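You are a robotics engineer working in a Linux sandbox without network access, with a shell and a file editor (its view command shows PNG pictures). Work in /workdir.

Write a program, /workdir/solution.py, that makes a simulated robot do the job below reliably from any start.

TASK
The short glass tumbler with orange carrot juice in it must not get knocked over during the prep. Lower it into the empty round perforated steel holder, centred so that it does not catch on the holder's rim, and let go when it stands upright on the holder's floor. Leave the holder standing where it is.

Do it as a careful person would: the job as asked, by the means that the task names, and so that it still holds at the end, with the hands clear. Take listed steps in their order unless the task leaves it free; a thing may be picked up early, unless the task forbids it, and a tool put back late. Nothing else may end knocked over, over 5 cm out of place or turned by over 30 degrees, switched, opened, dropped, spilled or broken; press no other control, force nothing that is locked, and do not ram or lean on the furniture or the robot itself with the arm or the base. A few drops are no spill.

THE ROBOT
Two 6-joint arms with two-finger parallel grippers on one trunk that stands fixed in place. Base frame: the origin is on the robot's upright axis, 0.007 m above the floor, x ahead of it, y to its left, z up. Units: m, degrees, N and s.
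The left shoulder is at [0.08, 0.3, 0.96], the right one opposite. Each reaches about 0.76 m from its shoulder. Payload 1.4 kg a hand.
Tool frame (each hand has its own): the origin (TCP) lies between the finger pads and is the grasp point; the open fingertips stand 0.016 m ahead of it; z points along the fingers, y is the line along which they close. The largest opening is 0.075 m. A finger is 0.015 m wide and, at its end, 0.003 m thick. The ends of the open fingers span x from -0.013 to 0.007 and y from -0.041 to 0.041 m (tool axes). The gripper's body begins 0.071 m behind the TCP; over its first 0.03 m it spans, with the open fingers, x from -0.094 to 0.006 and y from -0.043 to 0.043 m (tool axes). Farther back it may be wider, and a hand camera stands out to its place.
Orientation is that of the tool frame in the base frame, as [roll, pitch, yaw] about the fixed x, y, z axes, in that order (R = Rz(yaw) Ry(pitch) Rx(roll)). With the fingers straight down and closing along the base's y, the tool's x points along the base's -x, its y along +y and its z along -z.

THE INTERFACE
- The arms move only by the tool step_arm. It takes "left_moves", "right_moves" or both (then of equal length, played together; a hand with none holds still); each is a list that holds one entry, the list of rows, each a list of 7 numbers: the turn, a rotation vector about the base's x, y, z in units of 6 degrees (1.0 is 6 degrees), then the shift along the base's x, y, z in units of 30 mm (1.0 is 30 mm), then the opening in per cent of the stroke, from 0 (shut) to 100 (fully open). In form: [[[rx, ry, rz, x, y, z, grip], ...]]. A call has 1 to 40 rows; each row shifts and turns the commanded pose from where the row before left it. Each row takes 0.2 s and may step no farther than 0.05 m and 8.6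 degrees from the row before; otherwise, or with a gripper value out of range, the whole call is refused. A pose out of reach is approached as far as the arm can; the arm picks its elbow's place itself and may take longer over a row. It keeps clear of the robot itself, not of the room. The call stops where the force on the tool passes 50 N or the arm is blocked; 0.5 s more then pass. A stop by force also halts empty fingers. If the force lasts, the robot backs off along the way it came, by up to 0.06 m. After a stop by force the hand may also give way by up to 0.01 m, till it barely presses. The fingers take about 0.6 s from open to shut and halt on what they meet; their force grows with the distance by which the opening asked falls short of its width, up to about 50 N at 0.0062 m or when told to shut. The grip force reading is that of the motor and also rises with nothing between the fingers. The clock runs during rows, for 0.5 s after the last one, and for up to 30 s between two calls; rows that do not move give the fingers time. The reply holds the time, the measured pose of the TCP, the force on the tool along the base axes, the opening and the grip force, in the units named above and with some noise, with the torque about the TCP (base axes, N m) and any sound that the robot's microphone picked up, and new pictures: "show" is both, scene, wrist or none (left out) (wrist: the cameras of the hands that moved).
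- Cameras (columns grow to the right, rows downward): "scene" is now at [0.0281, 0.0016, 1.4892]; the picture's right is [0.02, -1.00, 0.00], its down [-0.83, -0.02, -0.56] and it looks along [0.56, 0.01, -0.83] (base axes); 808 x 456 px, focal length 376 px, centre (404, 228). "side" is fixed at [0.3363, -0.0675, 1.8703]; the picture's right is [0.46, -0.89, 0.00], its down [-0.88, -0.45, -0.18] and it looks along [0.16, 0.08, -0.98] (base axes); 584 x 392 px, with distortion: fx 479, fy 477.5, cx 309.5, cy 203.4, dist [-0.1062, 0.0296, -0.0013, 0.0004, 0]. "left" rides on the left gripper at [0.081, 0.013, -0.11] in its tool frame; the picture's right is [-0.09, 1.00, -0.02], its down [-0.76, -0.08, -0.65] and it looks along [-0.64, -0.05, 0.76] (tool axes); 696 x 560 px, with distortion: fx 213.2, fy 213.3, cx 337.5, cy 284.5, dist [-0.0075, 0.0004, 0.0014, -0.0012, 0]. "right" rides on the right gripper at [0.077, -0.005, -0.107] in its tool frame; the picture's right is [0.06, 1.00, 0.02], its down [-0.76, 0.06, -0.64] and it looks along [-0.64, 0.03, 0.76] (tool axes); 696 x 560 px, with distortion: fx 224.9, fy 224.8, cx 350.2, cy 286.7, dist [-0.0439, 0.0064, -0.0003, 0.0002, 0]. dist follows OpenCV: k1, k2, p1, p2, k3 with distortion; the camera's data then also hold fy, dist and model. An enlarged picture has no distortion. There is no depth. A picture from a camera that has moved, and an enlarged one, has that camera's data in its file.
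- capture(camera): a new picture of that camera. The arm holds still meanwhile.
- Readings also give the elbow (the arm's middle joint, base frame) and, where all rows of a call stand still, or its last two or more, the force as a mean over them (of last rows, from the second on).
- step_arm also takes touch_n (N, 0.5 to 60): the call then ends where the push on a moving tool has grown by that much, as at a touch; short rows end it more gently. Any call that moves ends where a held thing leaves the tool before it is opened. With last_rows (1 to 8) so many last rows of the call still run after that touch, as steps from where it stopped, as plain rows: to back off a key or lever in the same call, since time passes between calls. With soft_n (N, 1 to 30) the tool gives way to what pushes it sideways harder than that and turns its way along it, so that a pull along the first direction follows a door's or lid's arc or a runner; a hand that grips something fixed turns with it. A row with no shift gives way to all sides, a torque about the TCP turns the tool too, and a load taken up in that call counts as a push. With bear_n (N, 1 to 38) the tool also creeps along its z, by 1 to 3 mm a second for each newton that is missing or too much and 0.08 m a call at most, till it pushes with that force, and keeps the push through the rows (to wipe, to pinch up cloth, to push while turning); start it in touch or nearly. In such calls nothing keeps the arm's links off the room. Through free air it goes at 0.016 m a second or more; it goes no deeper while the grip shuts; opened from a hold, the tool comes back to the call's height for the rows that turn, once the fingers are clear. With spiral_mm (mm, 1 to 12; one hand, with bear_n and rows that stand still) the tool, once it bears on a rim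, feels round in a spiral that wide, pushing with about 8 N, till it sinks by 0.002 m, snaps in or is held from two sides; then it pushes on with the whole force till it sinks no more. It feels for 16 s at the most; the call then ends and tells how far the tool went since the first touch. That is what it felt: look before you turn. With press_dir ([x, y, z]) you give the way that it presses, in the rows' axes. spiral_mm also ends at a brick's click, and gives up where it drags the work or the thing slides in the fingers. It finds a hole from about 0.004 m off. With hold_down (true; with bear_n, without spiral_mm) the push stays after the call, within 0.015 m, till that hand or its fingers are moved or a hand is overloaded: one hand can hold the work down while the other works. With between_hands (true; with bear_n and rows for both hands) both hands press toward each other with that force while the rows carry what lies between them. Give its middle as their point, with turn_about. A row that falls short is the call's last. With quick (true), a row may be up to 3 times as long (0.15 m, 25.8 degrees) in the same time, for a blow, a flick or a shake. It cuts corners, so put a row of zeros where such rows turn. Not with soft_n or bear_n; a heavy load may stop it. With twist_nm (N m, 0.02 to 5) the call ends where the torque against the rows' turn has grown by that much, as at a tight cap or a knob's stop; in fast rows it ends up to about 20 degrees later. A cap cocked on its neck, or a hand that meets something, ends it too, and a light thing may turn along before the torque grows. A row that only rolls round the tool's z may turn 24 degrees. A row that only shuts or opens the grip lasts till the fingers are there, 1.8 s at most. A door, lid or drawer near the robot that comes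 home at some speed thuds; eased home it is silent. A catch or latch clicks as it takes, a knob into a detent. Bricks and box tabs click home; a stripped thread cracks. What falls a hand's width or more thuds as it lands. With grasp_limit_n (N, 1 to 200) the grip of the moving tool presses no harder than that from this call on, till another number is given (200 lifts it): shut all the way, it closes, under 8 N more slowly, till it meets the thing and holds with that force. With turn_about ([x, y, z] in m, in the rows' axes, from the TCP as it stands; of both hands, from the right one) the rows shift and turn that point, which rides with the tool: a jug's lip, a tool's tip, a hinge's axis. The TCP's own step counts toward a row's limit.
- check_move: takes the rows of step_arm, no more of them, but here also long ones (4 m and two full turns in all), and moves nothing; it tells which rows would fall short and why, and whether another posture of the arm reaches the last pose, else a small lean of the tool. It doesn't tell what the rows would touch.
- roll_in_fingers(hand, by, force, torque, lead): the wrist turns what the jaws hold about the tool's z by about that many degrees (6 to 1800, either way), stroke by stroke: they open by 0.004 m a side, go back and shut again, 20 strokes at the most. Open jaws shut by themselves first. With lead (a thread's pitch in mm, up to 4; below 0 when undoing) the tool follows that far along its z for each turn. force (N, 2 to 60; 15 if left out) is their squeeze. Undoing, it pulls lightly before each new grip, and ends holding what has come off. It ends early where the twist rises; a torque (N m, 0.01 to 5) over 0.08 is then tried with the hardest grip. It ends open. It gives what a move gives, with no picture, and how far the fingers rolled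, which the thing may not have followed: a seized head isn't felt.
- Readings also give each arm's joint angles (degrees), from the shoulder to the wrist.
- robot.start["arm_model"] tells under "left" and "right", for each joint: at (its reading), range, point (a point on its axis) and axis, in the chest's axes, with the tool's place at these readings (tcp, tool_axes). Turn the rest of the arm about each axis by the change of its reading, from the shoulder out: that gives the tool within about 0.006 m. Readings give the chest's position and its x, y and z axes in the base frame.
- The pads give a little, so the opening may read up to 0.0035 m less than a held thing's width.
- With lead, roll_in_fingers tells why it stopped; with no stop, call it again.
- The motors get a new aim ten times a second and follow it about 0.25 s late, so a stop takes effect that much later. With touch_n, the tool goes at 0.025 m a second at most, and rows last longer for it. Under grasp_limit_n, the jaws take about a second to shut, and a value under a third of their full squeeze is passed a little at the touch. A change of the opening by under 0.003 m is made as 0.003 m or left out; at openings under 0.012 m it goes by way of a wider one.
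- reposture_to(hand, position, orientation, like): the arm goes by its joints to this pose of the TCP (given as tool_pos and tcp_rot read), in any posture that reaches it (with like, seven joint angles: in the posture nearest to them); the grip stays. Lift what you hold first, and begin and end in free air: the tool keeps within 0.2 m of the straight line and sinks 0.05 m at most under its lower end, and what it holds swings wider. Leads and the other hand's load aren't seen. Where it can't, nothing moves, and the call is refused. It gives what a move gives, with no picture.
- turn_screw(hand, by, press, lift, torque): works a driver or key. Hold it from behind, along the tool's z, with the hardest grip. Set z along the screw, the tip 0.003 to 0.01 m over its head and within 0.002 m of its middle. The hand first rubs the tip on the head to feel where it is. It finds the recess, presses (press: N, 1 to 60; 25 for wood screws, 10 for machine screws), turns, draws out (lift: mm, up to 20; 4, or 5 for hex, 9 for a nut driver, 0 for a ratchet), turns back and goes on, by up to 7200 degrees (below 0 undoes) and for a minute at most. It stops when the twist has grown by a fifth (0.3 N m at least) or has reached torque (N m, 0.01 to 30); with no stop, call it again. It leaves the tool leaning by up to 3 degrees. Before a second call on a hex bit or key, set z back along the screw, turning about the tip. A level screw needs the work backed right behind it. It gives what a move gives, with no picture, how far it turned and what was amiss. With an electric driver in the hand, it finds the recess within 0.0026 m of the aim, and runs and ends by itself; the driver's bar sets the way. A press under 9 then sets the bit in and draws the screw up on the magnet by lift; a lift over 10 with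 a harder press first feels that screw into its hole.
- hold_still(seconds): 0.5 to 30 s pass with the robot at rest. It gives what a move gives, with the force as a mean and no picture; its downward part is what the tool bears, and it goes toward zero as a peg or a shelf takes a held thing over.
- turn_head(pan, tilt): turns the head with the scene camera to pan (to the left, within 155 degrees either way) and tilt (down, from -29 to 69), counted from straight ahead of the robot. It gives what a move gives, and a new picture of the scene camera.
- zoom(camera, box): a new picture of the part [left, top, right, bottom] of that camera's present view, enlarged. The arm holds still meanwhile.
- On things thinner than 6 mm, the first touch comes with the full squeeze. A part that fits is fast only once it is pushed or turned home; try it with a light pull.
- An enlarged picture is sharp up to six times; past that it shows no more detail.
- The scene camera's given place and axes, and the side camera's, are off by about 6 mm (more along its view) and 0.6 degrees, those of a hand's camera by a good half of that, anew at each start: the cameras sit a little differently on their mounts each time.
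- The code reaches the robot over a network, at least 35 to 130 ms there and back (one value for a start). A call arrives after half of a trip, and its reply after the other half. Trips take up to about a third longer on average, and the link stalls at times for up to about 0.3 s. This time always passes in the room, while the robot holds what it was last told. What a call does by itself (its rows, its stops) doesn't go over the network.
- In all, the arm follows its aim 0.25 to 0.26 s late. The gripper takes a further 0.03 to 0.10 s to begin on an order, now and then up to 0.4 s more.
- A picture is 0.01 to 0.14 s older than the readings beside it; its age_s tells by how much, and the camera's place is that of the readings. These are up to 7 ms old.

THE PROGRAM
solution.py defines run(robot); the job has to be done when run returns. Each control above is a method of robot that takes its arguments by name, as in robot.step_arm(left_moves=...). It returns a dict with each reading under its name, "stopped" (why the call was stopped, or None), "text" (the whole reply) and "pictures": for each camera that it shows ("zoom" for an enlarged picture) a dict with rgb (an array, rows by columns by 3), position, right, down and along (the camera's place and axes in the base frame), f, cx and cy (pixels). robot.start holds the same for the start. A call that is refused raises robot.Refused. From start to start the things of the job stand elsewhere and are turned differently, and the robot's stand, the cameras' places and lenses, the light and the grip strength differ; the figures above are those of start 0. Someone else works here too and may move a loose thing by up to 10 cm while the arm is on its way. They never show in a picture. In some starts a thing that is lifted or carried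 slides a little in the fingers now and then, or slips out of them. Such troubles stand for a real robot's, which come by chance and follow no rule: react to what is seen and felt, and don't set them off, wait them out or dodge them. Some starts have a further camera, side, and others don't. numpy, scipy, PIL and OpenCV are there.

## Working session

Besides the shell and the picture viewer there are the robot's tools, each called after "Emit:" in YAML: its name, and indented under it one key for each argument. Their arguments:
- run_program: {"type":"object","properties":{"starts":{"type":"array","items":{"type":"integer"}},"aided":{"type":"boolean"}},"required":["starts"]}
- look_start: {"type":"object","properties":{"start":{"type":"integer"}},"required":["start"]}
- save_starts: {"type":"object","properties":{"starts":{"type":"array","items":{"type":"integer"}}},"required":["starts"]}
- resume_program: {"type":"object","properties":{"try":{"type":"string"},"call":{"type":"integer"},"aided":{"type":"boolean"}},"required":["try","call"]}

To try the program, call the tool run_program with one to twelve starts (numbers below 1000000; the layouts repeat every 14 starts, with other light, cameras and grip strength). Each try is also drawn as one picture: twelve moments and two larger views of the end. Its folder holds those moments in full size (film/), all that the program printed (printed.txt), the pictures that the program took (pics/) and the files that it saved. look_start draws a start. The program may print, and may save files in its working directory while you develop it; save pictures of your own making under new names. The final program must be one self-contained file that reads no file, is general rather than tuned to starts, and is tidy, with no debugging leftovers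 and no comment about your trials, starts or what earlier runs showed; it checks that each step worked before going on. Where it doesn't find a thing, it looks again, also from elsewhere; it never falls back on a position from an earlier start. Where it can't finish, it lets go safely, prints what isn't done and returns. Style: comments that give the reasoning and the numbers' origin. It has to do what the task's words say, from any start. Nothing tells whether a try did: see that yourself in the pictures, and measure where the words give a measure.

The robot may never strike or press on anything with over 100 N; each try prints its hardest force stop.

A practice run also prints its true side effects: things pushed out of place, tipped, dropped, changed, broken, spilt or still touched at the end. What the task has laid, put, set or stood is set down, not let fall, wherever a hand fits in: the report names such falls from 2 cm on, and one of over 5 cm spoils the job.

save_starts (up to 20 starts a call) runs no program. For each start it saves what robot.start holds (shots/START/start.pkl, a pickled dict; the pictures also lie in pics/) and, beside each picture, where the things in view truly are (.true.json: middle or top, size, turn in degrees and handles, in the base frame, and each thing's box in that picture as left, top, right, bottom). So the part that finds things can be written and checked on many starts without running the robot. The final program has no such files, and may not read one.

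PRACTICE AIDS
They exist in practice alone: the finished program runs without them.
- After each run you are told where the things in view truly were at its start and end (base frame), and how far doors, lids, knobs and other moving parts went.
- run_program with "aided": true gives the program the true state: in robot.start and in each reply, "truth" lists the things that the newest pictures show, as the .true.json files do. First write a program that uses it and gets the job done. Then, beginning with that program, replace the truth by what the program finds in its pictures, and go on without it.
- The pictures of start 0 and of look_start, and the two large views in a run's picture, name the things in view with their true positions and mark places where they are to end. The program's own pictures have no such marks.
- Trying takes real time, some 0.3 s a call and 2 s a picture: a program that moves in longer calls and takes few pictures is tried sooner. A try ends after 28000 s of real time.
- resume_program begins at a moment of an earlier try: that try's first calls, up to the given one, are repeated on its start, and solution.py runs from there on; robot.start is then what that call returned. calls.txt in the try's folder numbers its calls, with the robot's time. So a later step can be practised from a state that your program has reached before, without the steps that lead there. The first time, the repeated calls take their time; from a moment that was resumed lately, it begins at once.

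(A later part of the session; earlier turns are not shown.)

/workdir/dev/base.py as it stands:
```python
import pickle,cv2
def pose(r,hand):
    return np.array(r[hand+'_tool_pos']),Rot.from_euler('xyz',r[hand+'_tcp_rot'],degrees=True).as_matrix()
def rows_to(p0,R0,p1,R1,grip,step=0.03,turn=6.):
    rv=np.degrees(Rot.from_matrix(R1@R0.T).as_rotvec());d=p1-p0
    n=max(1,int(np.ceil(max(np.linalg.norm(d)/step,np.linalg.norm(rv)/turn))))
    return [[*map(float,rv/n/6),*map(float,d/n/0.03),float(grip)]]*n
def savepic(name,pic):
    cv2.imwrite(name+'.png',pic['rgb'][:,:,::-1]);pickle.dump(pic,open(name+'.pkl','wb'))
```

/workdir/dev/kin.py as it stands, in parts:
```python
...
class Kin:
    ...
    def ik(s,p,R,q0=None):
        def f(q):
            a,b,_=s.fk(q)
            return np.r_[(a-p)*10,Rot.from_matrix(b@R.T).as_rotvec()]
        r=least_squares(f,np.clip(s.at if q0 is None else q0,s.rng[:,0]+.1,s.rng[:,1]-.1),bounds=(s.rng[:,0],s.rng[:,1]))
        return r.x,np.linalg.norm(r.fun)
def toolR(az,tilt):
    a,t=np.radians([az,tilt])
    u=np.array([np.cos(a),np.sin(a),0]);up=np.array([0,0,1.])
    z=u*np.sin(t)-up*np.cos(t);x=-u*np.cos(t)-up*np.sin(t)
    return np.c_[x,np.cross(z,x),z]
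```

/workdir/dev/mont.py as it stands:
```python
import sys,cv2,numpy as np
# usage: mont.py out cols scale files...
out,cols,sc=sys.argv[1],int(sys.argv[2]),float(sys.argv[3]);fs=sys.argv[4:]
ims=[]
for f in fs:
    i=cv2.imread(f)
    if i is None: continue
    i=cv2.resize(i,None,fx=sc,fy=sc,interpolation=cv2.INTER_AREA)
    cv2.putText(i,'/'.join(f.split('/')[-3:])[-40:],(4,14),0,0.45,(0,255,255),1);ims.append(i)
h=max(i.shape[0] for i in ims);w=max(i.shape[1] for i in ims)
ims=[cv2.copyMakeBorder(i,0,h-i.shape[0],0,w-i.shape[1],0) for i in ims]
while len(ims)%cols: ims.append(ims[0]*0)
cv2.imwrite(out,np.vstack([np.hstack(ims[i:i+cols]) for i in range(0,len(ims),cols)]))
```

Emit:
run_program:
  starts: [1]
  aided: true

```text
start 1: the program ran to its end; ended at 87 s after 86 calls; force stops 0; side effects: none; picture: runs/004_start1/film.png
truly, at the start (base frame, m): tumbler middle [0.477, -0.093, 0.948], turned -172.0 degrees; cutlery holder top [0.459, 0.089, 0.904], turned 42.0 degrees; measuring jug middle [0.486, -0.366, 0.974], turned 18.0 degrees; steel cutlery holder middle [0.459, 0.089, 0.955], turned 42.0 degrees; tea towel middle [0.502, 0.544, 0.904], its own corners [[0.383, 0.38, 0.903], [0.388, 0.382, 0.904], [0.387, 0.388, 0.906], [0.387, 0.393, 0.908]], 26% lying open; tongs middle [0.657, 0.186, 0.917], turned -86.0 degrees; spinach leaf middle [0.633, -0.493, 0.984], turned -115.0 degrees; kale sprig middle [0.641, -0.515, 0.968], turned -80.0 degrees; spinach leaf middle [0.649, -0.439, 0.981], turned -132.0 degrees; carrot chunk middle [0.658, -0.443, 0.968], turned -112.0 degrees; kale sprig middle [0.677, -0.51, 0.993], turned 172.0 degrees; kale sprig middle [0.67, -0.482, 0.945], turned 63.0 degrees
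truly, at the end (base frame, m): tumbler middle [0.477, -0.093, 0.948], turned -172.0 degrees; cutlery holder top [0.459, 0.089, 0.904], turned 42.0 degrees; tongs middle [0.657, 0.186, 0.917], turned -86.0 degrees; steel cutlery holder middle [0.459, 0.089, 0.955], turned 42.0 degrees; measuring jug middle [0.486, -0.366, 0.974], turned 18.0 degrees; tea towel middle [0.502, 0.544, 0.904], its own corners [[0.383, 0.38, 0.903], [0.388, 0.382, 0.904], [0.387, 0.388, 0.906], [0.387, 0.393, 0.908]], 26% lying open; juicer dial middle [0.866, 0.318, 0.987], turned to 0.0 degrees (shut 0.0, open 60.0); juice jug middle [0.839, 0.459, 0.967], turned 152.0 degrees; spinach leaf middle [0.633, -0.493, 0.984], turned -115.0 degrees; kale sprig middle [0.641, -0.515, 0.968], turned -80.0 degrees; spinach leaf middle [0.649, -0.439, 0.981], turned -132.0 degrees; top left prep counter drawer middle [0.753, 0.471, 0.776], slid to 0.0 (shut 0.0, open 0.825); pulp cup middle [0.893, 0.195, 0.957], turned -69.0 degrees; carrot chunk middle [0.658, -0.443, 0.968], turned -112.0 degrees; kale sprig middle [0.677, -0.51, 0.993], turned 172.0 degrees; kale sprig middle [0.67, -0.482, 0.945], turned 63.0 degrees
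truly, parts that move: juicer dial turns from 0 (shut) to 60 (open) degrees: 0 at the start, 0 to 0 on the way, 0 at the end; top left prep counter drawer slides from 0 (shut) to 825 (open) mm: 0 at the start, 0 to 0 on the way, 0 at the end; juicer auger turns from 0 (shut) to 360 (open) degrees: 0 at the start, 0 to 0 on the way, 0 at the end
_top_z': [0.902, 0.994]}, {'name': 'cutlery holder', 'top': [0.459, 0.089, 0.904], 'size': [0.07, 0.07], 'yaw': 42.0}, {'name': 'tongs', 'centre': [0.657, 0.186, 0.917], 'size': [0.269, 0.045, 0.03], 'yaw': -86.0, 'tilt': 0, 'foot_top_z': [0.902, 0.932], 'handles': [[0.64, 0.216, 0.917]]}, {'name': 'steel cutlery holder', 'centre': [0.459, 0.089, 0.955], 'size': [0.11, 0.11, 0.106], 'yaw': 42.0, 'tilt': 0, 'foot_top_z': [0.902, 1.008]}, {'name': 'measuring jug', 'centre': [0.486, -0.366, 0.974], 'size': [0.173, 0.12, 0.145], 'yaw': 18.0, 'tilt': 0, 'foot_top_z': [0.902, 1.047], 'handles': [[0.563, -0.342, 0.981]]}, {'name': 'tea towel', 'centre': [0.502, 0.544, 0.904], 'corners': [[0.614, 0.379, 0.903], [0.623, 0.706, 0.902], [0.395, 0.711, 0.903], [0.383, 0.38, 0.903]], 'top_z': 0.918, 'own_corners': [[0.383, 0.38, 0.903], [0.388, 0.382, 0.904], [0.387, 0.388, 0.906], [0.387, 0.393, 0.908]], 'lies_open': 0.26}, {'name': 'juicer dial', 'centre': [0.866, 0.318, 0.987], 'handles': [[0.863, 0.317, 0.987]], 'moves': 'turns', 'axis': [0.92, 0.38, 0.0], 'pivot': [0.878, 0.323, 0.987], 'now': 0.0, 'shut_open': [0.0, 60.0]}, {'name': 'juice jug', 'centre': [0.839, 0.459, 0.967], 'size': [0.128, 0.086, 0.13], 'yaw': 152.0, 'tilt': 0, 'foot_top_z': [0.902, 1.032]}, {'name': 'spinach leaf', 'centre': [0.633, -0.493, 0.984], 'size': [0.053, 0.029, 0.012], 'yaw': -115.0, 'tilt': 24, 'foot_top_z': [0.97, 0.997]}, {'name': 'kale sprig', 'centre':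 [0.641, -0.515, 0.968], 'size': [0.055, 0.045, 0.036], 'yaw': -80.0, 'tilt': 16, 'foot_top_z': [0.942, 0.993]}, {'name': 'spinach leaf', 'centre': [0.649, -0.439, 0.981], 'size': [0.042, 0.017, 0.007], 'yaw': -132.0, 'tilt': 12, 'foot_top_z': [0.973, 0.989]}, {'name': 'top left prep counter drawer', 'centre': [0.753, 0.471, 0.776], 'handles': [[0.344, 0.481, 0.796]], 'moves': 'slides', 'axis': [-1.0, 0.03, 0.0], 'now': 0.0, 'shut_open': [0.0, 0.825]}, {'name': 'pulp cup', 'centre': [0.893, 0.195, 0.957], 'size': [0.097, 0.095, 0.11], 'yaw': -69.0, 'tilt': 0, 'foot_top_z': [0.902, 1.012]}, {'name': 'carrot chunk', 'centre': [0.658, -0.443, 0.968], 'size': [0.059, 0.026, 0.025], 'yaw': -112.0, 'tilt': 18, 'foot_top_z': [0.946, 0.99]}, {'name': 'kale sprig', 'centre': [0.677, -0.51, 0.993], 'size': [0.07, 0.055, 0.042], 'yaw': 172.0, 'tilt': 21, 'foot_top_z': [0.96, 1.027]}, {'name': 'kale sprig', 'centre': [0.67, -0.482, 0.945], 'size': [0.115, 0.085, 0.05], 'yaw': 63.0, 'tilt': 56, 'foot_top_z': [0.874, 1.017]}], 'pictures': {}}
```

```bash
cd /workdir && cat runs/004_start1/printed.txt | sed 's/  */ /g' | cut -c1-230 | head -100
```

```text
GO 1.6 [23.2 -0.5 66.9] err [-1.7 0.6 -0.7] qc [ -0. -12.7 89.9 72.7 90. -0. ] dq [-0.2 0.16 -0.14 0.59 -0.11 0. ] F [2.9, 2.4, 3.8] None None [] [ 0. 0. -0.1]
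GO 1.8 [170. 0. -20.] err [-3.8 0.3 1.4] qc [-0. 7.8 82.3 44.9 90. -0. ] dq [ 0. -0.24 -0.38 1.23 0.19 0.1 ] F [-5.6, 0.0, -3.8] None None [] [-0.1 0.2 -0. ]
GO 0.8 [0. 0. 2.] err [-2.3 0.5 2.3] qc [-0. 8. 81.7 45.4 90. -0. ] dq [ 0. -0.26 -0.39 0.74 0.19 0.1 ] F [-3.3, 0.3, -3.0] None None [] [ 0.1 -0. 0.4]
GO 0.9 [0. 0. 2.] err [-1.7 0.8 2.3] qc [-0. 8.1 81.1 45.8 90. -0. ] dq [ 0. -0.27 -0.18 0.46 0.19 0.1 ] F [-4.7, 0.1, -3.6] None None [] [-0.1 -0.3 -0.2]
GO 0.8 [0. 0. 2.] err [-1.7 0.8 1.6] qc [-0. 8.2 80.5 46.3 90. -0. ] dq [ 0. -0.39 0.03 0.17 0.19 0.1 ] F [-4.5, -0.4, -3.0] None None [] [ 0.2 -0.3 0.7]
GO 0.8 [0. 0. 2.] err [-1.6 0.8 2.3] qc [-0. 8.3 79.9 46.8 90. -0. ] dq [-0.1 -0.32 -0.06 0.28 0.19 0.1 ] F [-3.9, -0.5, -3.4] None None [] [ 0. 0.4 -0.3]
GO 0.8 [0. 0. 2.] err [-1.2 0.4 1.8] qc [-0. 8.4 79.2 47.3 90. -0. ] dq [ 0. -0.35 -0.04 0.19 0.19 0.1 ] F [-5.1, 0.6, -3.6] None None [] [-0.2 0.1 0.5]
GO 0.8 [0. 0. 2.] err [-1.2 0.6 1.4] qc [-0. 8.6 78.6 47.8 90. -0. ] dq [ 0. -0.28 -0.01 0.09 0.19 0.1 ] F [-5.7, 0.5, -4.7] None None [] [ 0.2 -0.1 0.5]
GO 0.8 [0. 0. 2.] err [-0.9 0.3 1.6] qc [-0. 8.7 78. 48.3 90. -0. ] dq [ 0. -0.22 0.03 0.09 0.19 0.1 ] F [-4.9, 1.2, -4.7] None None [] [-0. 0.2 -0.4]
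GO 0.8 [0. 0. 2.] err [-0.8 0.4 1.4] qc [-0. 8.9 77.3 48.8 90. -0. ] dq [ 0. -0.17 -0.13 0.19 0.19 0.1 ] F [-4.1, 0.4, -3.8] None None [] [-0. 0.1 0.2]
GO 1.9 [0. 0. 0.] err [-0.8 0.4 1.5] qc [-0. 8.9 77.3 48.8 90. -0. ] dq [ 0. -0.17 -0.13 0.19 0.19 0.1 ] F [-4.2, -0.8, -4.1] [-4.07, 0.1, -3.51] None [] [-0. 0.1 0.1]
GO 0.8 [ 0. 0. -2.] err [-0.8 0. 3.5] qc [-0. 8.7 78. 48.3 90. -0. ] dq [ 0.1 -0.02 -0.77 0.69 0.19 0.1 ] F [-1.6, 0.1, -0.6] None None [] [-0. -0.3 0.1]
GO 0.8 [ 0. 0. -2.] err [-0.7 0.4 3.6] qc [-0. 8.6 78.6 47.8 90. -0. ] dq [ 0. 0.12 -0.91 0.89 0.19 0.1 ] F [1.6, 0.7, 1.8] None None [] [-0.1 0.1 -0.6]
GO 0.8 [ 0. 0. -2.] err [-1.5 0.7 0.6] qc [-0. 8.4 79.2 47.3 90. -0. ] dq [ 0. 0.25 -0.64 0.99 0.19 0.1 ] F [3.2, 0.0, 2.6] None None [] [ 0.1 -0.2 -0.6]
GO 0.8 [ 0. 0. -2.] err [-0.6 -0.1 1. ] qc [-0. 8.3 79.9 46.8 90. -0. ] dq [ 0.1 0.28 -0.76 0.88 0.29 0.1 ] F [6.5, 0.7, 4.7] None None [] [-0.1 0.1 -0.1]
GO 0.8 [ 0. 0. -2.] err [ 0.1 0.4 -0.9] qc [-0. 8.2 80.5 46.3 90. -0. ] dq [ 0. 0.41 -0.57 0.67 0.19 0.1 ] F [3.5, 0.2, 2.5] None None [] [-0.2 0.1 0.1]
GO 0.8 [ 0. 0. -2.] err [ 0.3 0.6 -2.1] qc [-0. 8.1 81.1 45.8 90. -0. ] dq [ 0. 0.53 -0.58 0.66 0.19 0.1 ] F [3.4, 0.2, 2.5] None None [] [-0.1 -0.1 0.5]
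GO 0.9 [ 0. 0. -2.] err [ 0.1 0.2 -2.9] qc [-0. 8. 81.7 45.4 90. -0. ] dq [ 0.1 0.54 -0.29 0.54 0.19 0.1 ] F [5.0, -0.1, 3.5] None None [] [-0.2 -0.5 -0.5]
GO 0.8 [ 0. 0. -2.] err [ 0.7 0.4 -2.4] qc [-0. 7.8 82.3 44.9 90. -0. ] dq [ 0. 0.66 -0.58 0.63 0.19 0.1 ] F [4.4, 0.1, 3.4] None None [] [-0.1 0.1 -0. ]
GO 1.8 [0. 0. 0.] err [ 0.7 0.4 -2.4] qc [-0. 7.8 82.3 44.9 90. -0. ] dq [ 0. 0.66 -0.58 0.63 0.19 0.1 ] F [4.3, 0.6, 2.4] [4.14, 0.35, 2.71] None [] [-0.1 0.1 -0. ]
GO 0.8 [ 0. 0. 20.] err [-1.6 0.6 1.2] qc [-0. 9.2 76. 49.8 90. -0. ] dq [ 0. -0.57 0.58 -0.31 0.19 0.1 ] F [-7.9, 0.6, -6.5] None None [] [ 0.1 -0.1 -0.1]
GO 0.8 [ 0. 0. -20.] err [ 0.5 0.5 -1.5] qc [-0. 7.8 82.3 44.9 90. -0. ] dq [ 0. 0.66 -0.78 0.73 0.19 0.1 ] F [5.7, 0.2, 4.1] None None [] [ 0.2 -0. 0.2]
GO 0.8 [ 0. 0. -20.] err [ 0.1 0.4 -2.9] qc [-0. 7. 87.9 40.1 90. -0. ] dq [ 0. 0.65 -0.53 0.69 0.19 0.1 ] F [6.3, 0.4, 4.2] None None [] [0.1 0.1 0.1]
GO 0.8 [ 0. 0. 20.] err [-1. 0.3 -2.6] qc [-0. 7.8 82.3 44.9 90. -0. ] dq [ 0.1 -0.14 0.72 -0.37 0.19 0.1 ] F [-1.4, 0.5, -3.4] None None [] [ 0.2 -0.6 -0.3]
GO 1.7 [ 0. 0. 20.] err [-1.4 -0.1 0.6] qc [-0. 9.2 76. 49.8 90. -0. ] dq [ 0.1 -0.67 0.88 -0.61 0.19 0.1 ] F [-3.8, 0.8, -3.7] None None [] [ 0.1 -0.2 -0.1]
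GO 1.6 [ 0. 0. -20.] err [ 0.1 0.3 -3.1] qc [-0. 7.8 82.3 44.9 90. -0. ] dq [ 0.1 0.56 -0.28 0.53 0.19 0.1 ] F [4.5, -0.4, 3.2] None None [] [-0.1 -0.6 -0.4]
GO 1.6 [ 0. 0. -20.] err [ 0.5 0.5 -3.9] qc [-0. 7. 87.9 40.1 90. -0. ] dq [ 0. 0.65 -0.33 0.39 0.19 0.1 ] F [4.3, 0.0, 3.2] None None [] [ 0.2 -0. 0.5]
GO 1.6 [ 0. 0. 20.] err [-0.1 0.2 -1.8] qc [-0. 7.8 82.3 44.9 90. -0. ] dq [ 0. -0.14 0.72 -0.57 0.19 0.1 ] F [-2.7, -0.8, -2.6] None None [] [ 0. 0.3 -0.6]

GO 0.8 [2. 0. 0.] err [-1.7 0.4 0.4] qc [-0. 8.3 81.8 44.9 90. -0. ] dq [ 0. -0.6 0.74 -0.44 0.19 0.1 ] F [-4.5, 0.4, -3.9] None None [] [0.2 0.1 0.1]
GO 0.8 [2. 0. 0.] err [-1. 0.4 2.1] qc [-0. 8.8 81.2 45. 90. -0. ] dq [ 0. -0.65 0.57 -0.51 0.19 0.1 ] F [-3.0, -0.2, -2.9] None None [] [0. 0.1 0.2]
GO 0.8 [2. 0. 0.] err [-1. -0.2 1.6] qc [-0. 9.2 80.7 45.1 90. -0. ] dq [ 0.1 -0.51 0.5 -0.49 0.29 0.1 ] F [-7.9, 0.9, -6.2] None None [] [0.4 0.2 0. ]
GO 0.9 [2. 0. 0.] err [-1.2 0.3 2.2] qc [-0. 9.7 80.2 45.2 90. -0. ] dq [ 0. -0.57 0.44 -0.37 0.19 0.1 ] F [-5.4, 0.7, -4.3] None None [] [ 0.2 0.2 -0. ]
GO 0.8 [2. 0. 0.] err [-0.8 0.5 2.6] qc [-0. 10.1 79.6 45.3 90. -0. ] dq [ 0. -0.53 0.29 -0.26 0.19 0.1 ] F [-5.1, 0.0, -3.8] None None [] [-0.1 -0. 0.1]
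GO 0.8 [2. 0. 0.] err [-1.2 0.2 3.2] qc [-0. 10.6 79.1 45.3 90. -0. ] dq [ 0. -0.59 0.24 -0.15 0.19 0.1 ] F [-6.6, 0.6, -4.5] None None [] [-0.1 0.3 0. ]
GO 0.8 [2. 0. 0.] err [-2.3 0.2 2.2] qc [-0. 11.1 78.5 45.4 90. -0. ] dq [ 0.1 -0.76 0.6 -0.24 0.19 0.1 ] F [-4.4, -0.1, -3.5] None None [] [ 0.1 -0.5 0.1]
GO 0.8 [2. 0. 0.] err [-1. 1. 1.7] qc [-0. 11.5 77.9 45.5 90. -0. ] dq [-0.1 -0.52 0.36 -0.24 0.19 0.1 ] F [-5.0, -0.5, -4.0] None None [] [-0.1 0.3 0.4]
GO 1.8 [0. 0. 0.] err [-1. 0.7 1.7] qc [-0. 11.5 77.9 45.5 90. -0. ] dq [ 0. -0.52 0.36 -0.24 0.19 0.1 ] F [-4.8, 0.7, -3.4] [-4.24, -0.05, -3.12] None [] [-0.1 -0.2 0.4]
GO 0.8 [-2. 0. 0.] err [0.9 0.8 1.9] qc [-0. 11.1 78.5 45.4 90. -0. ] dq [ 0. -0.06 -0.2 -0.14 0.19 0.1 ] F [-1.8, 0.3, -0.6] None None [] [-0. -0.3 0.2]
GO 0.9 [-2. 0. 0.] err [2.2 1. 0.6] qc [-0. 10.6 79.1 45.3 90. -0. ] dq [-0.1 0.41 -0.56 -0.05 0.19 0.1 ] F [4.0, -0.6, 2.7] None None [] [0.2 0.3 0.2]
GO 0.8 [-2. 0. 0.] err [ 2.5 0.3 -2.7] qc [-0. 10.1 79.6 45.3 90. -0. ] dq [ 0. 0.77 -0.61 0.04 0.19 0.1 ] F [4.1, -0.3, 1.4] None None [] [0.4 0.2 0.9]
GO 0.8 [-2. 0. 0.] err [ 2.1 0.9 -2.7] qc [-0. 9.7 80.2 45.2 90. -0. ] dq [ 0. 0.73 -0.56 0.23 0.19 0.1 ] F [5.3, 0.0, 2.4] None None [] [-0. -0.4 0.4]
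GO 0.8 [-2. 0. 0.] err [ 2.4 0.4 -1.8] qc [-0. 9.2 80.7 45.1 90. -0. ] dq [ 0.1 0.79 -0.7 0.31 0.19 0.1 ] F [4.2, 0.6, 1.8] None None [] [-0.1 -0.7 -0.2]
GO 0.8 [-2. 0. 0.] err [ 1. 0.7 -1.9] qc [-0. 8.8 81.2 45. 90. -0. ] dq [ 0. 0.65 -0.53 0.39 0.19 0.1 ] F [5.0, 0.1, 2.8] None None [] [ 0.3 -0.2 -0.3]
GO 0.8 [-2. 0. 0.] err [ 0.4 0.5 -2.6] qc [-0. 8.3 81.8 44.9 90. -0. ] dq [ 0. 0.6 -0.46 0.46 0.19 0.1 ] F [7.6, -0.5, 4.1] None None [] [ 0.4 -0. 0.1]
GO 0.8 [-2. 0. 0.] err [ 0.3 0.7 -2.9] qc [-0. 7.8 82.3 44.9 90. -0. ] dq [ 0. 0.56 -0.38 0.53 0.19 0.1 ] F [6.3, 0.3, 4.1] None None [] [-0.1 -0.2 0.1]
GO 1.9 [0. 0. 0.] err [ 0.3 0.8 -3. ] qc [-0. 7.8 82.3 44.9 90. -0. ] dq [ 0. 0.56 -0.38 0.53 0.19 0.1 ] F [4.0, 0.4, 3.8] [4.21, 0.05, 2.58] None [] [-0.1 -0.3 0.2]
GO 0.8 [20. 0. 0.] err [-1.9 0.2 3.1] qc [-0. 12.5 76.8 45.7 90. -0. ] dq [ 0.1 -0.86 0.71 -0.45 0.19 0.1 ] F [-6.7, 0.1, -5.0] None None [] [-0.1 -0.5 -0.2]
GO 0.9 [-20. 0. 0.] err [ 1.2 1.4 -3. ] qc [-0. 7.8 82.3 44.9 90. -0. ] dq [-0.1 0.76 -0.68 0.63 0.19 0.1 ] F [8.8, -0.1, 4.8] None None [] [-0.2 -0.2 0.5]
GO 0.8 [-20. 0. 0.] err [ 0.3 0.1 -1.2] qc [-0. 3.4 87.2 44.4 90. -0. ] dq [ 0.1 0.72 -0.92 1. 0.19 0.1 ] F [6.9, 0.3, 5.1] None None [] [-0. -0.4 -0.1]
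GO 0.8 [20. 0. 0.] err [-3.3 0.4 1.9] qc [-0. 7.8 82.3 44.9 90. -0. ] dq [ 0. -0.64 0.32 0.33 0.19 0.1 ] F [-6.8, 0.3, -5.4] None None [] [ 0. 0.1 -0.1]
GO 1.6 [20. 0. 0.] err [-1.5 0.1 1.8] qc [-0. 12.5 76.8 45.7 90. -0. ] dq [ 0.1 -0.76 0.81 -0.55 0.19 0.1 ] F [-4.9, 1.1, -3.8] None None [] [-0.1 -0.4 -0.1]
GO 1.6 [-20. 0. 0.] err [ 0.5 1. -3.2] qc [-0. 7.8 82.3 44.9 90. -0. ] dq [ 0. 0.66 -0.38 0.53 0.19 0.1 ] F [7.9, -0.6, 4.9] None None [] [-0.1 -0.5 -0.3]
GO 1.6 [-20. 0. 0.] err [ 0.2 0.8 -3.4] qc [-0. 3.4 87.2 44.4 90. -0. ] dq [ 0. 0.62 -0.32 0.5 0.19 0.1 ] F [4.7, -0.2, 2.7] None None [] [ 0.1 -0.3 -0. ]
GO 1.7 [20. 0. 0.] err [-2.6 0. -0.9] qc [-0. 7.8 82.3 44.9 90. -0. ] dq [ 0.1 -0.64 0.92 -0.27 0.19 0.1 ] F [-5.4, 0.1, -3.7] None None [] [-0.1 -0.3 0.1]

GO 0.8 [0. 2. 0.] err [-2.3 -0.3 -0.4] qc [-0.3 7.8 82.3 44.9 89.8 -0.2] dq [ 0.13 -0.55 0.72 -0.27 0.42 0.23] F [-2.9, -0.7, -1.8] None None [] [0.3 0.4 0.2]
GO 0.8 [0. 2. 0.] err [-2.3 -1.9 -0.4] qc [-0.6 7.8 82.3 44.9 89.5 -0.5] dq [ 0.45 -0.55 0.72 -0.27 0.55 0.36] F [-3.7, -0.9, -3.2] None None [] [ 0.3 -0.2 0.2]
GO 0.8 [0. 2. 0.] err [-1.5 -1.9 1.1] qc [-1. 7.9 82.3 44.9 89.3 -0.7] dq [ 0.37 -0.56 0.43 -0.18 0.58 0.39] F [-4.7, -1.0, -0.9] None None [] [-0.1 0.4 0.5]
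GO 0.8 [0. 2. 0.] err [-1.6 -2.5 1.5] qc [-1.3 7.9 82.3 44.9 89.1 -0.9] dq [ 0.5 -0.57 0.44 -0.18 0.61 0.52] F [0.1, -2.0, 0.4] None None [] [-0. 0. 0.1]
GO 0.8 [0. 2. 0.] err [-1.6 -2.1 1.4] qc [-1.6 7.9 82.2 44.9 88.9 -1.1] dq [ 0.42 -0.58 0.46 -0.19 0.64 0.45] F [-2.5, -1.1, -1.3] None None [] [-0.1 0.3 0.2]
GO 0.8 [0. 2. 0.] err [-1.8 -1.9 1.7] qc [-1.9 7.9 82.2 44.9 88.6 -1.4] dq [ 0.45 -0.59 0.48 -0.2 0.57 0.38] F [-2.8, -0.5, -2.1] None None [] [ 0.1 -0.2 -0.1]
GO 0.9 [0. 2. 0.] err [-1.9 -1.7 1.5] qc [-2.3 7.9 82.2 44.9 88.4 -1.6] dq [ 0.37 -0.61 0.5 -0.21 0.5 0.31] F [-3.7, -1.6, -2.1] None None [] [0.2 0. 0.1]
GO 0.8 [0. 2. 0.] err [-1.8 -1.7 1.4] qc [-2.6 7.9 82.2 44.9 88.2 -1.8] dq [ 0.39 -0.63 0.53 -0.22 0.63 0.43] F [-3.8, -0.7, -2.6] None None [] [-0. 0.1 0.2]
GO 1.8 [0. 0. 0.] err [-1.8 -1.7 1.4] qc [-2.6 7.9 82.2 44.9 88.2 -1.8] dq [ 0.39 -0.63 0.53 -0.22 0.63 0.43] F [-3.4, -0.9, -3.1] [-3.49, -1.18, -2.67] None [] [-0. 0.1 0.2]
GO 0.8 [ 0. -2. 0.] err [-1.1 -0.1 1.2] qc [-2.3 7.9 82.2 44.9 88.4 -1.6] dq [ 0.17 -0.41 0.4 -0.21 0.4 0.21] F [-4.2, -0.3, -2.9] None None [] [-0. -0.2 -0.4]
GO 0.8 [ 0. -2. 0.] err [-1.1 0. 1.3] qc [-1.9 7.9 82.2 44.9 88.6 -1.4] dq [ 0.05 -0.49 0.38 -0.2 0.27 -0.02] F [-3.3, 1.1, -1.6] None None [] [-0.2 0.4 0.3]
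GO 0.8 [ 0. -2. 0.] err [-0.9 1.4 1.2] qc [-1.6 7.9 82.2 44.9 88.9 -1.1] dq [-0.18 -0.48 0.36 -0.19 0.04 -0.15] F [-3.2, 1.0, -1.9] None None [] [-0.4 0.2 0.4]
GO 0.8 [ 0. -2. 0.] err [-1. 0.9 1.2] qc [-1.3 7.9 82.3 44.9 89.1 -0.9] dq [-0.1 -0.47 0.34 -0.18 -0.09 -0.18] F [-2.8, -0.1, -1.3] None None [] [-0.2 -0.3 0.4]
GO 0.9 [ 0. -2. 0.] err [-1. 0.8 1.1] qc [-1. 7.9 82.3 44.9 89.3 -0.7] dq [-0.13 -0.46 0.33 -0.18 -0.12 -0.21] F [-3.3, 0.5, -1.6] None None [] [-0.2 -0. 0.4]
GO 0.8 [ 0. -2. 0.] err [-1. 1.7 1.4] qc [-0.6 7.8 82.3 44.9 89.5 -0.5] dq [-0.25 -0.45 0.32 -0.17 -0.15 -0.24] F [-1.4, 0.1, -0.5] None None [] [-0.2 -0. 0.1]
GO 0.8 [ 0. -2. 0.] err [-1. 2. 1.4] qc [-0.3 7.8 82.3 44.9 89.8 -0.2] dq [-0.27 -0.45 0.32 -0.17 -0.28 -0.27] F [-1.0, 1.2, -1.3] None None [] [-0.1 -0.5 0.1]
GO 0.8 [ 0. -2. 0.] err [-0.9 1.9 1.6] qc [-0. 7.8 82.3 44.9 90. -0. ] dq [-0.3 -0.44 0.32 -0.17 -0.21 -0.3 ] F [-1.5, 1.4, 0.7] None None [] [-0.2 0. -0.1]
GO 1.8 [0. 0. 0.] err [-0.9 1.9 1.6] qc [-0. 7.8 82.3 44.9 90. -0. ] dq [-0.3 -0.44 0.32 -0.17 -0.21 -0.3 ] F [-0.9, 0.8, -0.6] [-1.1, 0.83, -0.6] None [] [-0.2 0. -0.1]
GO 0.8 [ 0. 20. 0.] err [-1.6 -0.2 1.5] qc [-3.2 8. 82.1 44.9 87.7 -2.3] dq [ 0.14 -0.58 0.49 -0.25 0.28 0.19] F [2.2, -1.1, 3.0] None None [] [ 0.1 -0.3 0.1]
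GO 0.8 [ 0. -20. 0.] err [-1. 2.2 1.3] qc [-0. 7.8 82.3 44.9 90. -0. ] dq [-0.3 -0.44 0.32 -0.17 -0.21 -0.2 ] F [-1.9, 0.5, 0.1] None None [] [-0.1 -0.4 0.2]
GO 0.9 [ 0. -20. 0.] err [-1.2 1.1 1.3] qc [ 3.2 8. 82.1 44.9 92.3 2.3] dq [-0.14 -0.48 0.49 -0.25 -0.1 -0.19] F [-3.4, 0.8, -0.5] None None [] [-0.1 -0.1 -0.4]
GO 0.8 [ 0. 20. 0.] err [-1.1 -0.8 1.3] qc [-0. 7.8 82.3 44.9 90. -0. ] dq [ 0.2 -0.44 0.32 -0.17 0.39 0.2 ] F [-0.1, -0.9, 0.9] None None [] [-0. 0.2 0.2]
GO 1.6 [ 0. 20. 0.] err [-1.2 -0.8 1.1] qc [-3.2 8. 82.1 44.9 87.7 -2.3] dq [ 0.24 -0.48 0.49 -0.25 0.48 0.29] F [-3.4, -1.4, -2.4] None None [] [-0.1 0.1 -0.2]
GO 1.6 [ 0. -20. 0.] err [-1. 1.6 1.1] qc [-0. 7.8 82.3 44.9 90. -0. ] dq [-0.3 -0.44 0.32 -0.17 -0.21 -0.2 ] F [-1.1, 0.3, -0.4] None None [] [-0.1 0.2 0.4]
GO 1.6 [ 0. -20. 0.] err [-1.3 1.3 1.3] qc [ 3.2 8. 82.1 44.9 92.3 2.3] dq [-0.24 -0.48 0.49 -0.25 -0.1 -0.19] F [-3.5, 1.8, -2.1] None None [] [ 0. 0.5 -0.4]
GO 1.6 [ 0. 20. 0.] err [-0.9 -1. 1.3] qc [-0. 7.8 82.3 44.9 90. -0. ] dq [ 0.3 -0.44 0.32 -0.17 0.49 0.3 ] F [-1.7, -0.4, -0.7] None None [] [-0.2 -0.1 0.2]

GO 1.2 [ 0. 0. 20.] err [ -1.2 -1.1 -17.1] qc [-0. 9.2 76. 49.8 90. -0. ] dq [ 0.3 -1.77 6.18 -4.81 0.59 0.3 ] F [3.8, -0.7, 3.5] None stopped in row 2 (left hand): the force on the tool changed by as much as was asked; the comman
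stopped in row 2 (left hand): the force on the tool changed by as much as was asked; the commanded pose now lies on the row's line, as far along as the tool got
GO 1.3 [ 0. 0. -20.] err [-1.2 -1.5 -5.7] qc [-0. 7.8 82.3 44.9 90. -0. ] dq [ 0.4 -0.44 1.72 -1.07 0.59 0.4 ] F [-1.0, -0.9, -2.0] None stopped in row 3 (left hand): the force on the tool changed by as much as was asked; the comm
stopped in row 3 (left hand): the force on the tool changed by as much as was asked; the commanded pose now lies on the row's line, as far along as the tool got
GO 1.0 [ 0. 0. -20.] err [-1.4 -1.2 11.8] qc [-0. 7. 87.9 40.1 90. -0. ] dq [ 0.4 0.45 -3.43 3.29 0.59 0.4 ] F [-0.9, -0.3, -2.7] None stopped in row 2 (left hand): the force on the tool changed by as much as was asked; the comman
stopped in row 2 (left hand): the force on the tool changed by as much as was asked; the commanded pose now lies on the row's line, as far along as the tool got
GO 1.1 [ 0. 0. 20.] err [-1.5 -1.2 -6.2] qc [-0. 7.8 82.3 44.9 90. -0. ] dq [ 0.3 -0.44 1.82 -1.07 0.59 0.3 ] F [0.9, -0.3, 2.9] None stopped in row 2 (left hand): the force on the tool changed by as much as was asked; the command
stopped in row 2 (left hand): the force on the tool changed by as much as was asked; the commanded pose now lies on the row's line, as far along as the tool got
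left hand would fall short: row 1 (row 1: the arm can't take that pose from this posture; short by 0.169 m and 0.0 degrees; no clear posture reaches the last pose from here)
{'stopped': None, 'text': 'every row is in reach', 'every row is in reach': '', 'truth': [{'name': 'tumbler', 'centre': [0.477, -0.093, 0.948], 'size': [0.08, 0.078, 0.092], 'yaw': -172.0, 'tilt': 0, 'foot_top_z': [0.902, 0.994]},
```

```bash
cd /workdir && cat > dev/p4.py <<'E'
def proj(c,P):
    v=np.array(P)-c['position'];x=v@c['right']/(v@c['along']);y=v@c['down']/(v@c['along'])
    if 'dist' in c:
        r2=x*x+y*y;k=1+c['dist'][0]*r2+c['dist'][1]*r2*r2;x*=k;y*=k
    return c['f']*x+c['cx'],c['f']*y+c['cy']
def run(robot):
    r=robot.start
    t={t['name']:t for t in r['truth']};T=np.array(t['tumbler']['centre']);H=np.array(t['steel cutlery holder']['centre']);z0=t['tumbler']['foot_top_z'][0]
    up=np.array([0,0,1.])
    cmd={h:pose(r,h) for h in('left','right')}
    def go(hand,p,R,g,step=0.03):
        nonlocal r
        r=robot.step_arm(**{hand+'_moves':[rows_to(*cmd[hand],np.array(p),R,g,step)]});cmd[hand]=(np.array(p),R)
        if r['stopped'] or 'reach' in r['text']: print(r['text']);cmd[hand]=pose(r,hand)
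    def keep(name,z,cam):
        nonlocal T,H
        p=z['pictures'][cam];p['truth']=z['truth'];p['r']={k:v for k,v in r.items() if k!='pictures'};savepic(name,p)
        t={t['name']:t for t in z['truth']}
        if 'tumbler' in t: T=np.array(t['tumbler']['centre'])
        if 'steel cutlery holder' in t: H=np.array(t['steel cutlery holder']['centre'])
        return p
    def zoom(name,cam,c,P,hw,hh):
        u,v=proj(c,P);h,w=c['rgb'].shape[:2]
        u=np.clip(u,hw,w-hw);v=np.clip(v,hh,h-hh)
        keep(name,robot.zoom(camera=cam,box=[int(u-hw),int(v-hh),int(u+hw),int(v+hh)]),'zoom')
    r=robot.turn_head(pan=0,tilt=48);sc=keep('s',r,'scene')
    zoom('sT','scene',sc,T,80,45);zoom('sH','scene',sc,H,90,51);zoom('sW','scene',sc,[0.55,0.03,0.95],240,135)
    for hand in('right','left'):
        kin=Kin(robot.start,hand);B=kin.pt[0]*[1,1,0]
        p,R=cmd[hand]
        if p[2]<1.0: go(hand,[p[0]-0.02,p[1],1.01],R,100)
        v=p-B;az0=np.degrees(np.arctan2(v[1],v[0]));dirv=lambda a:np.array([np.cos(np.radians(a)),np.sin(np.radians(a)),0])
        go(hand,B+0.27*dirv(az0)+1.15*up,toolR(az0,45),100)
        P=T if hand=='right' else H;side=-1 if hand=='right' else 1
        v=P[:2]-B[:2];az=np.degrees(np.arctan2(v[1],v[0])+side*np.arcsin(0.038/np.linalg.norm(v)))
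        go(hand,B+0.29*dirv(az)+1.15*up,toolR(az,45),50)
        for i,(back,h) in enumerate(((0.05,0.19),(0.01,0.135)) if hand=='right' else((0.07,0.24),(0,0.21),(0,0.15))):
            P=T if hand=='right' else H
            Q=np.r_[P[:2],z0+h]+side*0.038*toolR(az,0)[:,1]-back*dirv(az)
            for tilt in range(25,90,3):
                q,e=kin.ik(Q,toolR(az,tilt))
                if e<1e-3 and q[2]>38 and q[3]<84: break
            go(hand,Q,toolR(az,tilt),50 if hand=='right' else 4)
            c=keep(f'{hand}{i}',robot.capture(camera=hand),hand)
            zoom(f'{hand}{i}z',hand,c,T if hand=='right' else H+0.03*up,160,129)
        go(hand,B+0.29*dirv(az)+1.15*up,toolR(az,45),50)
        go(hand,B+0.27*dirv(az0)+1.15*up,toolR(az0,45),100)
E
cat dev/kin.py dev/base.py dev/p4.py > solution.py
```

```text
(no output)
```

Emit:
run_program:
  starts: [0,2,3,7,9,12]
  aided: true

```text
start 0: the program ran to its end; ended at 28 s after 29 calls; force stops 0; side effects: none; picture: runs/005_start0/film.png
truly, at the start (base frame, m): tumbler middle [0.546, -0.18, 0.949], turned -161.0 degrees; cutlery holder top [0.595, 0.172, 0.906], turned -146.0 degrees; steel cutlery holder middle [0.595, 0.172, 0.956], turned -146.0 degrees; tea towel middle [0.551, 0.541, 0.906], its own corners [[0.432, 0.378, 0.904], [0.436, 0.38, 0.906], [0.435, 0.386, 0.907], [0.436, 0.391, 0.909]], 26% lying open; second prep counter cupboard door middle [0.411, -0.358, 0.509], turned to 0.0 degrees (shut 0.0, open 94.0); spinach leaf middle [0.69, -0.444, 0.981], turned -127.0 degrees; carrot chunk middle [0.699, -0.447, 0.968], turned -112.0 degrees; spinach leaf middle [0.673, -0.497, 0.985], turned -115.0 degrees; apple piece middle [0.73, -0.286, 0.992], turned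 -101.0 degrees; kale sprig middle [0.731, -0.365, 0.977], turned -76.0 degrees; kale sprig middle [0.681, -0.519, 0.969], turned -80.0 degrees
truly, at the end (base frame, m): tumbler middle [0.546, -0.18, 0.949], turned -161.0 degrees; cutlery holder top [0.595, 0.172, 0.906], turned -146.0 degrees; steel cutlery holder middle [0.595, 0.172, 0.956], turned -146.0 degrees; tea towel middle [0.551, 0.541, 0.906], its own corners [[0.432, 0.378, 0.904], [0.436, 0.38, 0.906], [0.435, 0.386, 0.907], [0.436, 0.391, 0.909]], 26% lying open; spinach leaf middle [0.69, -0.444, 0.981], turned -127.0 degrees; spinach leaf middle [0.673, -0.497, 0.985], turned -115.0 degrees; apple piece middle [0.73, -0.286, 0.992], turned -101.0 degrees; carrot chunk middle [0.699, -0.447, 0.968], turned -112.0 degrees; kale sprig middle [0.731, -0.365, 0.977], turned -76.0 degrees
truly, parts that move: second prep counter cupboard door turns from 0 (shut) to 94 (open) degrees: 0 at the start, 0 to 0 on the way, 0 at the end; juicer dial turns from 0 (shut) to 60 (open) degrees: 0 at the start, 0 to 0 on the way, 0 at the end; juicer auger turns from 0 (shut) to 360 (open) degrees: 0 at the start, 0 to 0 on the way, 0 at the end; top left prep counter drawer slides from 0 (shut) to 825 (open) mm: 0 at the start, 0 to 0 on the way, 0 at the end

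start 2: the program ran to its end; ended at 31 s after 27 calls; force stops 0; side effects: none; picture: runs/005_start2/film.png
truly, at the start (base frame, m): tumbler middle [0.625, -0.076, 0.966], turned -39.0 degrees; cutlery holder top [0.467, 0.044, 0.922], turned 142.0 degrees; water bottle middle [0.498, 0.236, 1.007], turned -149.0 degrees; white bottle cap middle [0.498, 0.236, 1.089], turned -149.0 degrees; steel cutlery holder middle [0.467, 0.044, 0.973], turned 142.0 degrees; tea towel middle [0.508, 0.572, 0.923], its own corners [[0.382, 0.414, 0.921], [0.387, 0.415, 0.922], [0.386, 0.422, 0.924], [0.387, 0.427, 0.926]], 26% lying open; deli tub lid middle [0.53, -0.269, 1.012], turned 12.0 degrees; spinach leaf middle [0.592, -0.47, 1.001], turned -117.0 degrees; small deli tub middle [0.53, -0.269, 0.966], turned 12.0 degrees; kale sprig middle [0.599, -0.492, 0.986], turned -82.0 degrees; spinach leaf middle [0.61, -0.417, 0.999], turned -134.0 degrees; carrot chunk middle [0.619, -0.421, 0.986], turned -115.0 degrees; kale sprig middle [0.635, -0.489, 1.011], turned 169.0 degrees; kale sprig middle [0.629, -0.461, 0.964], turned 60.0 degrees; carrot chunk middle [0.648, -0.402, 0.996], turned -110.0 degrees; tongs middle [0.703, 0.168, 0.935], turned -44.0 degrees
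truly, at the end (base frame, m): tumbler middle [0.625, -0.076, 0.966], turned -39.0 degrees; white bottle cap middle [0.498, 0.236, 1.089], turned -149.0 degrees; water bottle middle [0.498, 0.236, 1.007], turned -149.0 degrees; steel cutlery holder middle [0.467, 0.044, 0.973], turned 142.0 degrees; spinach leaf middle [0.592, -0.47, 1.001], turned -117.0 degrees; deli tub lid middle [0.53, -0.269, 1.012], turned 12.0 degrees; kale sprig middle [0.599, -0.492, 0.986], turned -82.0 degrees; spinach leaf middle [0.61, -0.417, 0.999], turned -134.0 degrees; tea towel middle [0.508, 0.572, 0.923], its own corners [[0.382, 0.414, 0.921], [0.387, 0.415, 0.922], [0.386, 0.422, 0.924], [0.387, 0.427, 0.926]], 26% lying open; small deli tub middle [0.53, -0.269, 0.966], turned 12.0 degrees; carrot chunk middle [0.619, -0.421, 0.986], turned -115.0 degrees; kale sprig middle [0.635, -0.489, 1.011], turned 169.0 degrees; kale sprig middle [0.629, -0.461, 0.964], turned 60.0 degrees; carrot chunk middle [0.648, -0.402, 0.996], turned -110.0 degrees; tongs middle [0.703, 0.168, 0.935], turned -44.0 degrees; kale sprig middle [0.654, -0.34, 0.994], turned -77.0 degrees

start 3: the program ran to its end; ended at 29 s after 27 calls; force stops 0; side effects: none; picture: runs/005_start3/film.png
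truly, at the start (base frame, m): tumbler middle [0.448, -0.003, 0.965], turned 153.0 degrees; cutlery holder top [0.513, 0.154, 0.922], turned -116.0 degrees; cooking spray can middle [0.5, 0.357, 1.018], turned -117.0 degrees; grey spray cap middle [0.5, 0.357, 1.106], turned -117.0 degrees; steel cutlery holder middle [0.513, 0.154, 0.972], turned -116.0 degrees; marker pen middle [0.348, -0.694, 0.928], turned -66.0 degrees; tongs middle [0.691, 0.389, 0.934], turned -75.0 degrees; spinach leaf middle [0.635, -0.293, 1.001], turned -119.0 degrees; kale sprig middle [0.641, -0.316, 0.985], turned -84.0 degrees
truly, at the end (base frame, m): tumbler middle [0.448, -0.003, 0.965], turned 153.0 degrees; cutlery holder top [0.513, 0.154, 0.922], turned -116.0 degrees; grey spray cap middle [0.5, 0.357, 1.106], turned -117.0 degrees; cooking spray can middle [0.5, 0.357, 1.018], turned -117.0 degrees; steel cutlery holder middle [0.513, 0.154, 0.972], turned -116.0 degrees; marker pen middle [0.348, -0.694, 0.928], turned -66.0 degrees; tongs middle [0.691, 0.389, 0.934], turned -75.0 degrees; spinach leaf middle [0.635, -0.293, 1.001], turned -119.0 degrees; kale sprig middle [0.641, -0.316, 0.985], turned -84.0 degrees

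start 7: the program ran to its end; ended at 30 s after 29 calls; force stops 0; side effects: none; picture: runs/005_start7/film.png
truly, at the start (base frame, m): tumbler middle [0.642, -0.15, 0.951], turned 14.0 degrees; cutlery holder top [0.496, -0.08, 0.908], turned -138.0 degrees; steel cutlery holder middle [0.496, -0.08, 0.958], turned -138.0 degrees; tea towel middle [0.573, 0.52, 0.908], its own corners [[0.446, 0.363, 0.906], [0.451, 0.364, 0.908], [0.45, 0.371, 0.909], [0.451, 0.376, 0.911]], 26% lying open; second prep counter cupboard door middle [0.39, -0.371, 0.511], turned to 0.0 degrees (shut 0.0, open 94.0); apple piece middle [0.712, -0.315, 0.994], turned -104.0 degrees; spinach leaf middle [0.665, -0.47, 0.985], turned -135.0 degrees; apple piece middle [0.733, -0.29, 0.947], turned 121.0 degrees; kale sprig middle [0.71, -0.393, 0.979], turned -78.0 degrees; carrot chunk middle [0.673, -0.474, 0.971], turned -116.0 degrees
truly, at the end (base frame, m): tumbler middle [0.642, -0.15, 0.951], turned 14.0 degrees; steel cutlery holder middle [0.496, -0.08, 0.958], turned -138.0 degrees; tea towel middle [0.573, 0.52, 0.908], its own corners [[0.446, 0.363, 0.906], [0.451, 0.364, 0.908], [0.45, 0.371, 0.909], [0.451, 0.376, 0.911]], 26% lying open; apple piece middle [0.712, -0.315, 0.994], turned -104.0 degrees; spinach leaf middle [0.665, -0.47, 0.985], turned -135.0 degrees
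truly, parts that move: second prep counter cupboard door turns from 0 (shut) to 94 (open) degrees: 0 at the start, 0 to 0 on the way, 0 at the end

start 9: the program ran to its end; ended at 29 s after 29 calls; force stops 0; side effects: none; picture: runs/005_start9/film.png
truly, at the start (base frame, m): tumbler middle [0.628, -0.109, 0.955], turned -132.0 degrees; cutlery holder top [0.609, 0.107, 0.911], turned 14.0 degrees; steel cutlery holder middle [0.609, 0.107, 0.962], turned 14.0 degrees; tea towel middle [0.649, 0.549, 0.912], its own corners [[0.55, 0.372, 0.91], [0.554, 0.374, 0.912], [0.553, 0.381, 0.913], [0.552, 0.386, 0.915]], 26% lying open; pulp cup middle [0.796, 0.179, 0.966], turned -143.0 degrees; second prep counter cupboard door middle [0.619, -0.361, 0.514], turned to 0.0 degrees (shut 0.0, open 94.0)
truly, at the end (base frame, m): tumbler middle [0.628, -0.109, 0.955], turned -132.0 degrees; cutlery holder top [0.609, 0.107, 0.911], turned 14.0 degrees; steel cutlery holder middle [0.609, 0.107, 0.962], turned 14.0 degrees
truly, parts that move: second prep counter cupboard door turns from 0 (shut) to 94 (open) degrees: 0 at the start, 0 to 0 on the way, 0 at the end

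start 12: the program ran to its end; ended at 29 s after 27 calls; force stops 0; side effects: none; picture: runs/005_start12/film.png
truly, at the start (base frame, m): tumbler middle [0.568, 0.004, 0.96], turned 103.0 degrees; cutlery holder top [0.566, 0.124, 0.917], turned 88.0 degrees; salt lid middle [0.498, 0.332, 1.049], turned 81.0 degrees; salt canister middle [0.498, 0.332, 0.981], turned 81.0 degrees; steel cutlery holder middle [0.566, 0.124, 0.967], turned 88.0 degrees; marker pen middle [0.358, -0.763, 0.923], turned -63.0 degrees; spinach leaf middle [0.628, -0.35, 0.996], turned -116.0 degrees; kale sprig middle [0.635, -0.373, 0.98], turned -82.0 degrees; tongs middle [0.724, 0.244, 0.929], turned -90.0 degrees; spinach leaf middle [0.646, -0.298, 0.992], turned -129.0 degrees; kale sprig middle [0.671, -0.369, 1.005], turned 170.0 degrees; carrot chunk middle [0.654, -0.301, 0.978], turned -114.0 degrees
truly, at the end (base frame, m): tumbler middle [0.568, 0.004, 0.96], turned 103.0 degrees; salt lid middle [0.498, 0.332, 1.049], turned 81.0 degrees; salt canister middle [0.498, 0.332, 0.981], turned 81.0 degrees; steel cutlery holder middle [0.566, 0.124, 0.967], turned 88.0 degrees; marker pen middle [0.358, -0.763, 0.923], turned -63.0 degrees; spinach leaf middle [0.628, -0.35, 0.996], turned -116.0 degrees; kale sprig middle [0.635, -0.373, 0.98], turned -82.0 degrees; kale sprig middle [0.671, -0.369, 1.005], turned 170.0 degrees
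```

```bash
cd /workdir && python3 dev/mont.py my/p.png 4 0.6 runs/005_start{0,2,7}/{right0z,right1z,left0z,left2z}.png;  python3 dev/mont.py my/q.png 3 0.7 runs/005_start{0,3,7,9}/{sT,sH,sW}.png
```

```text
(no output)
```

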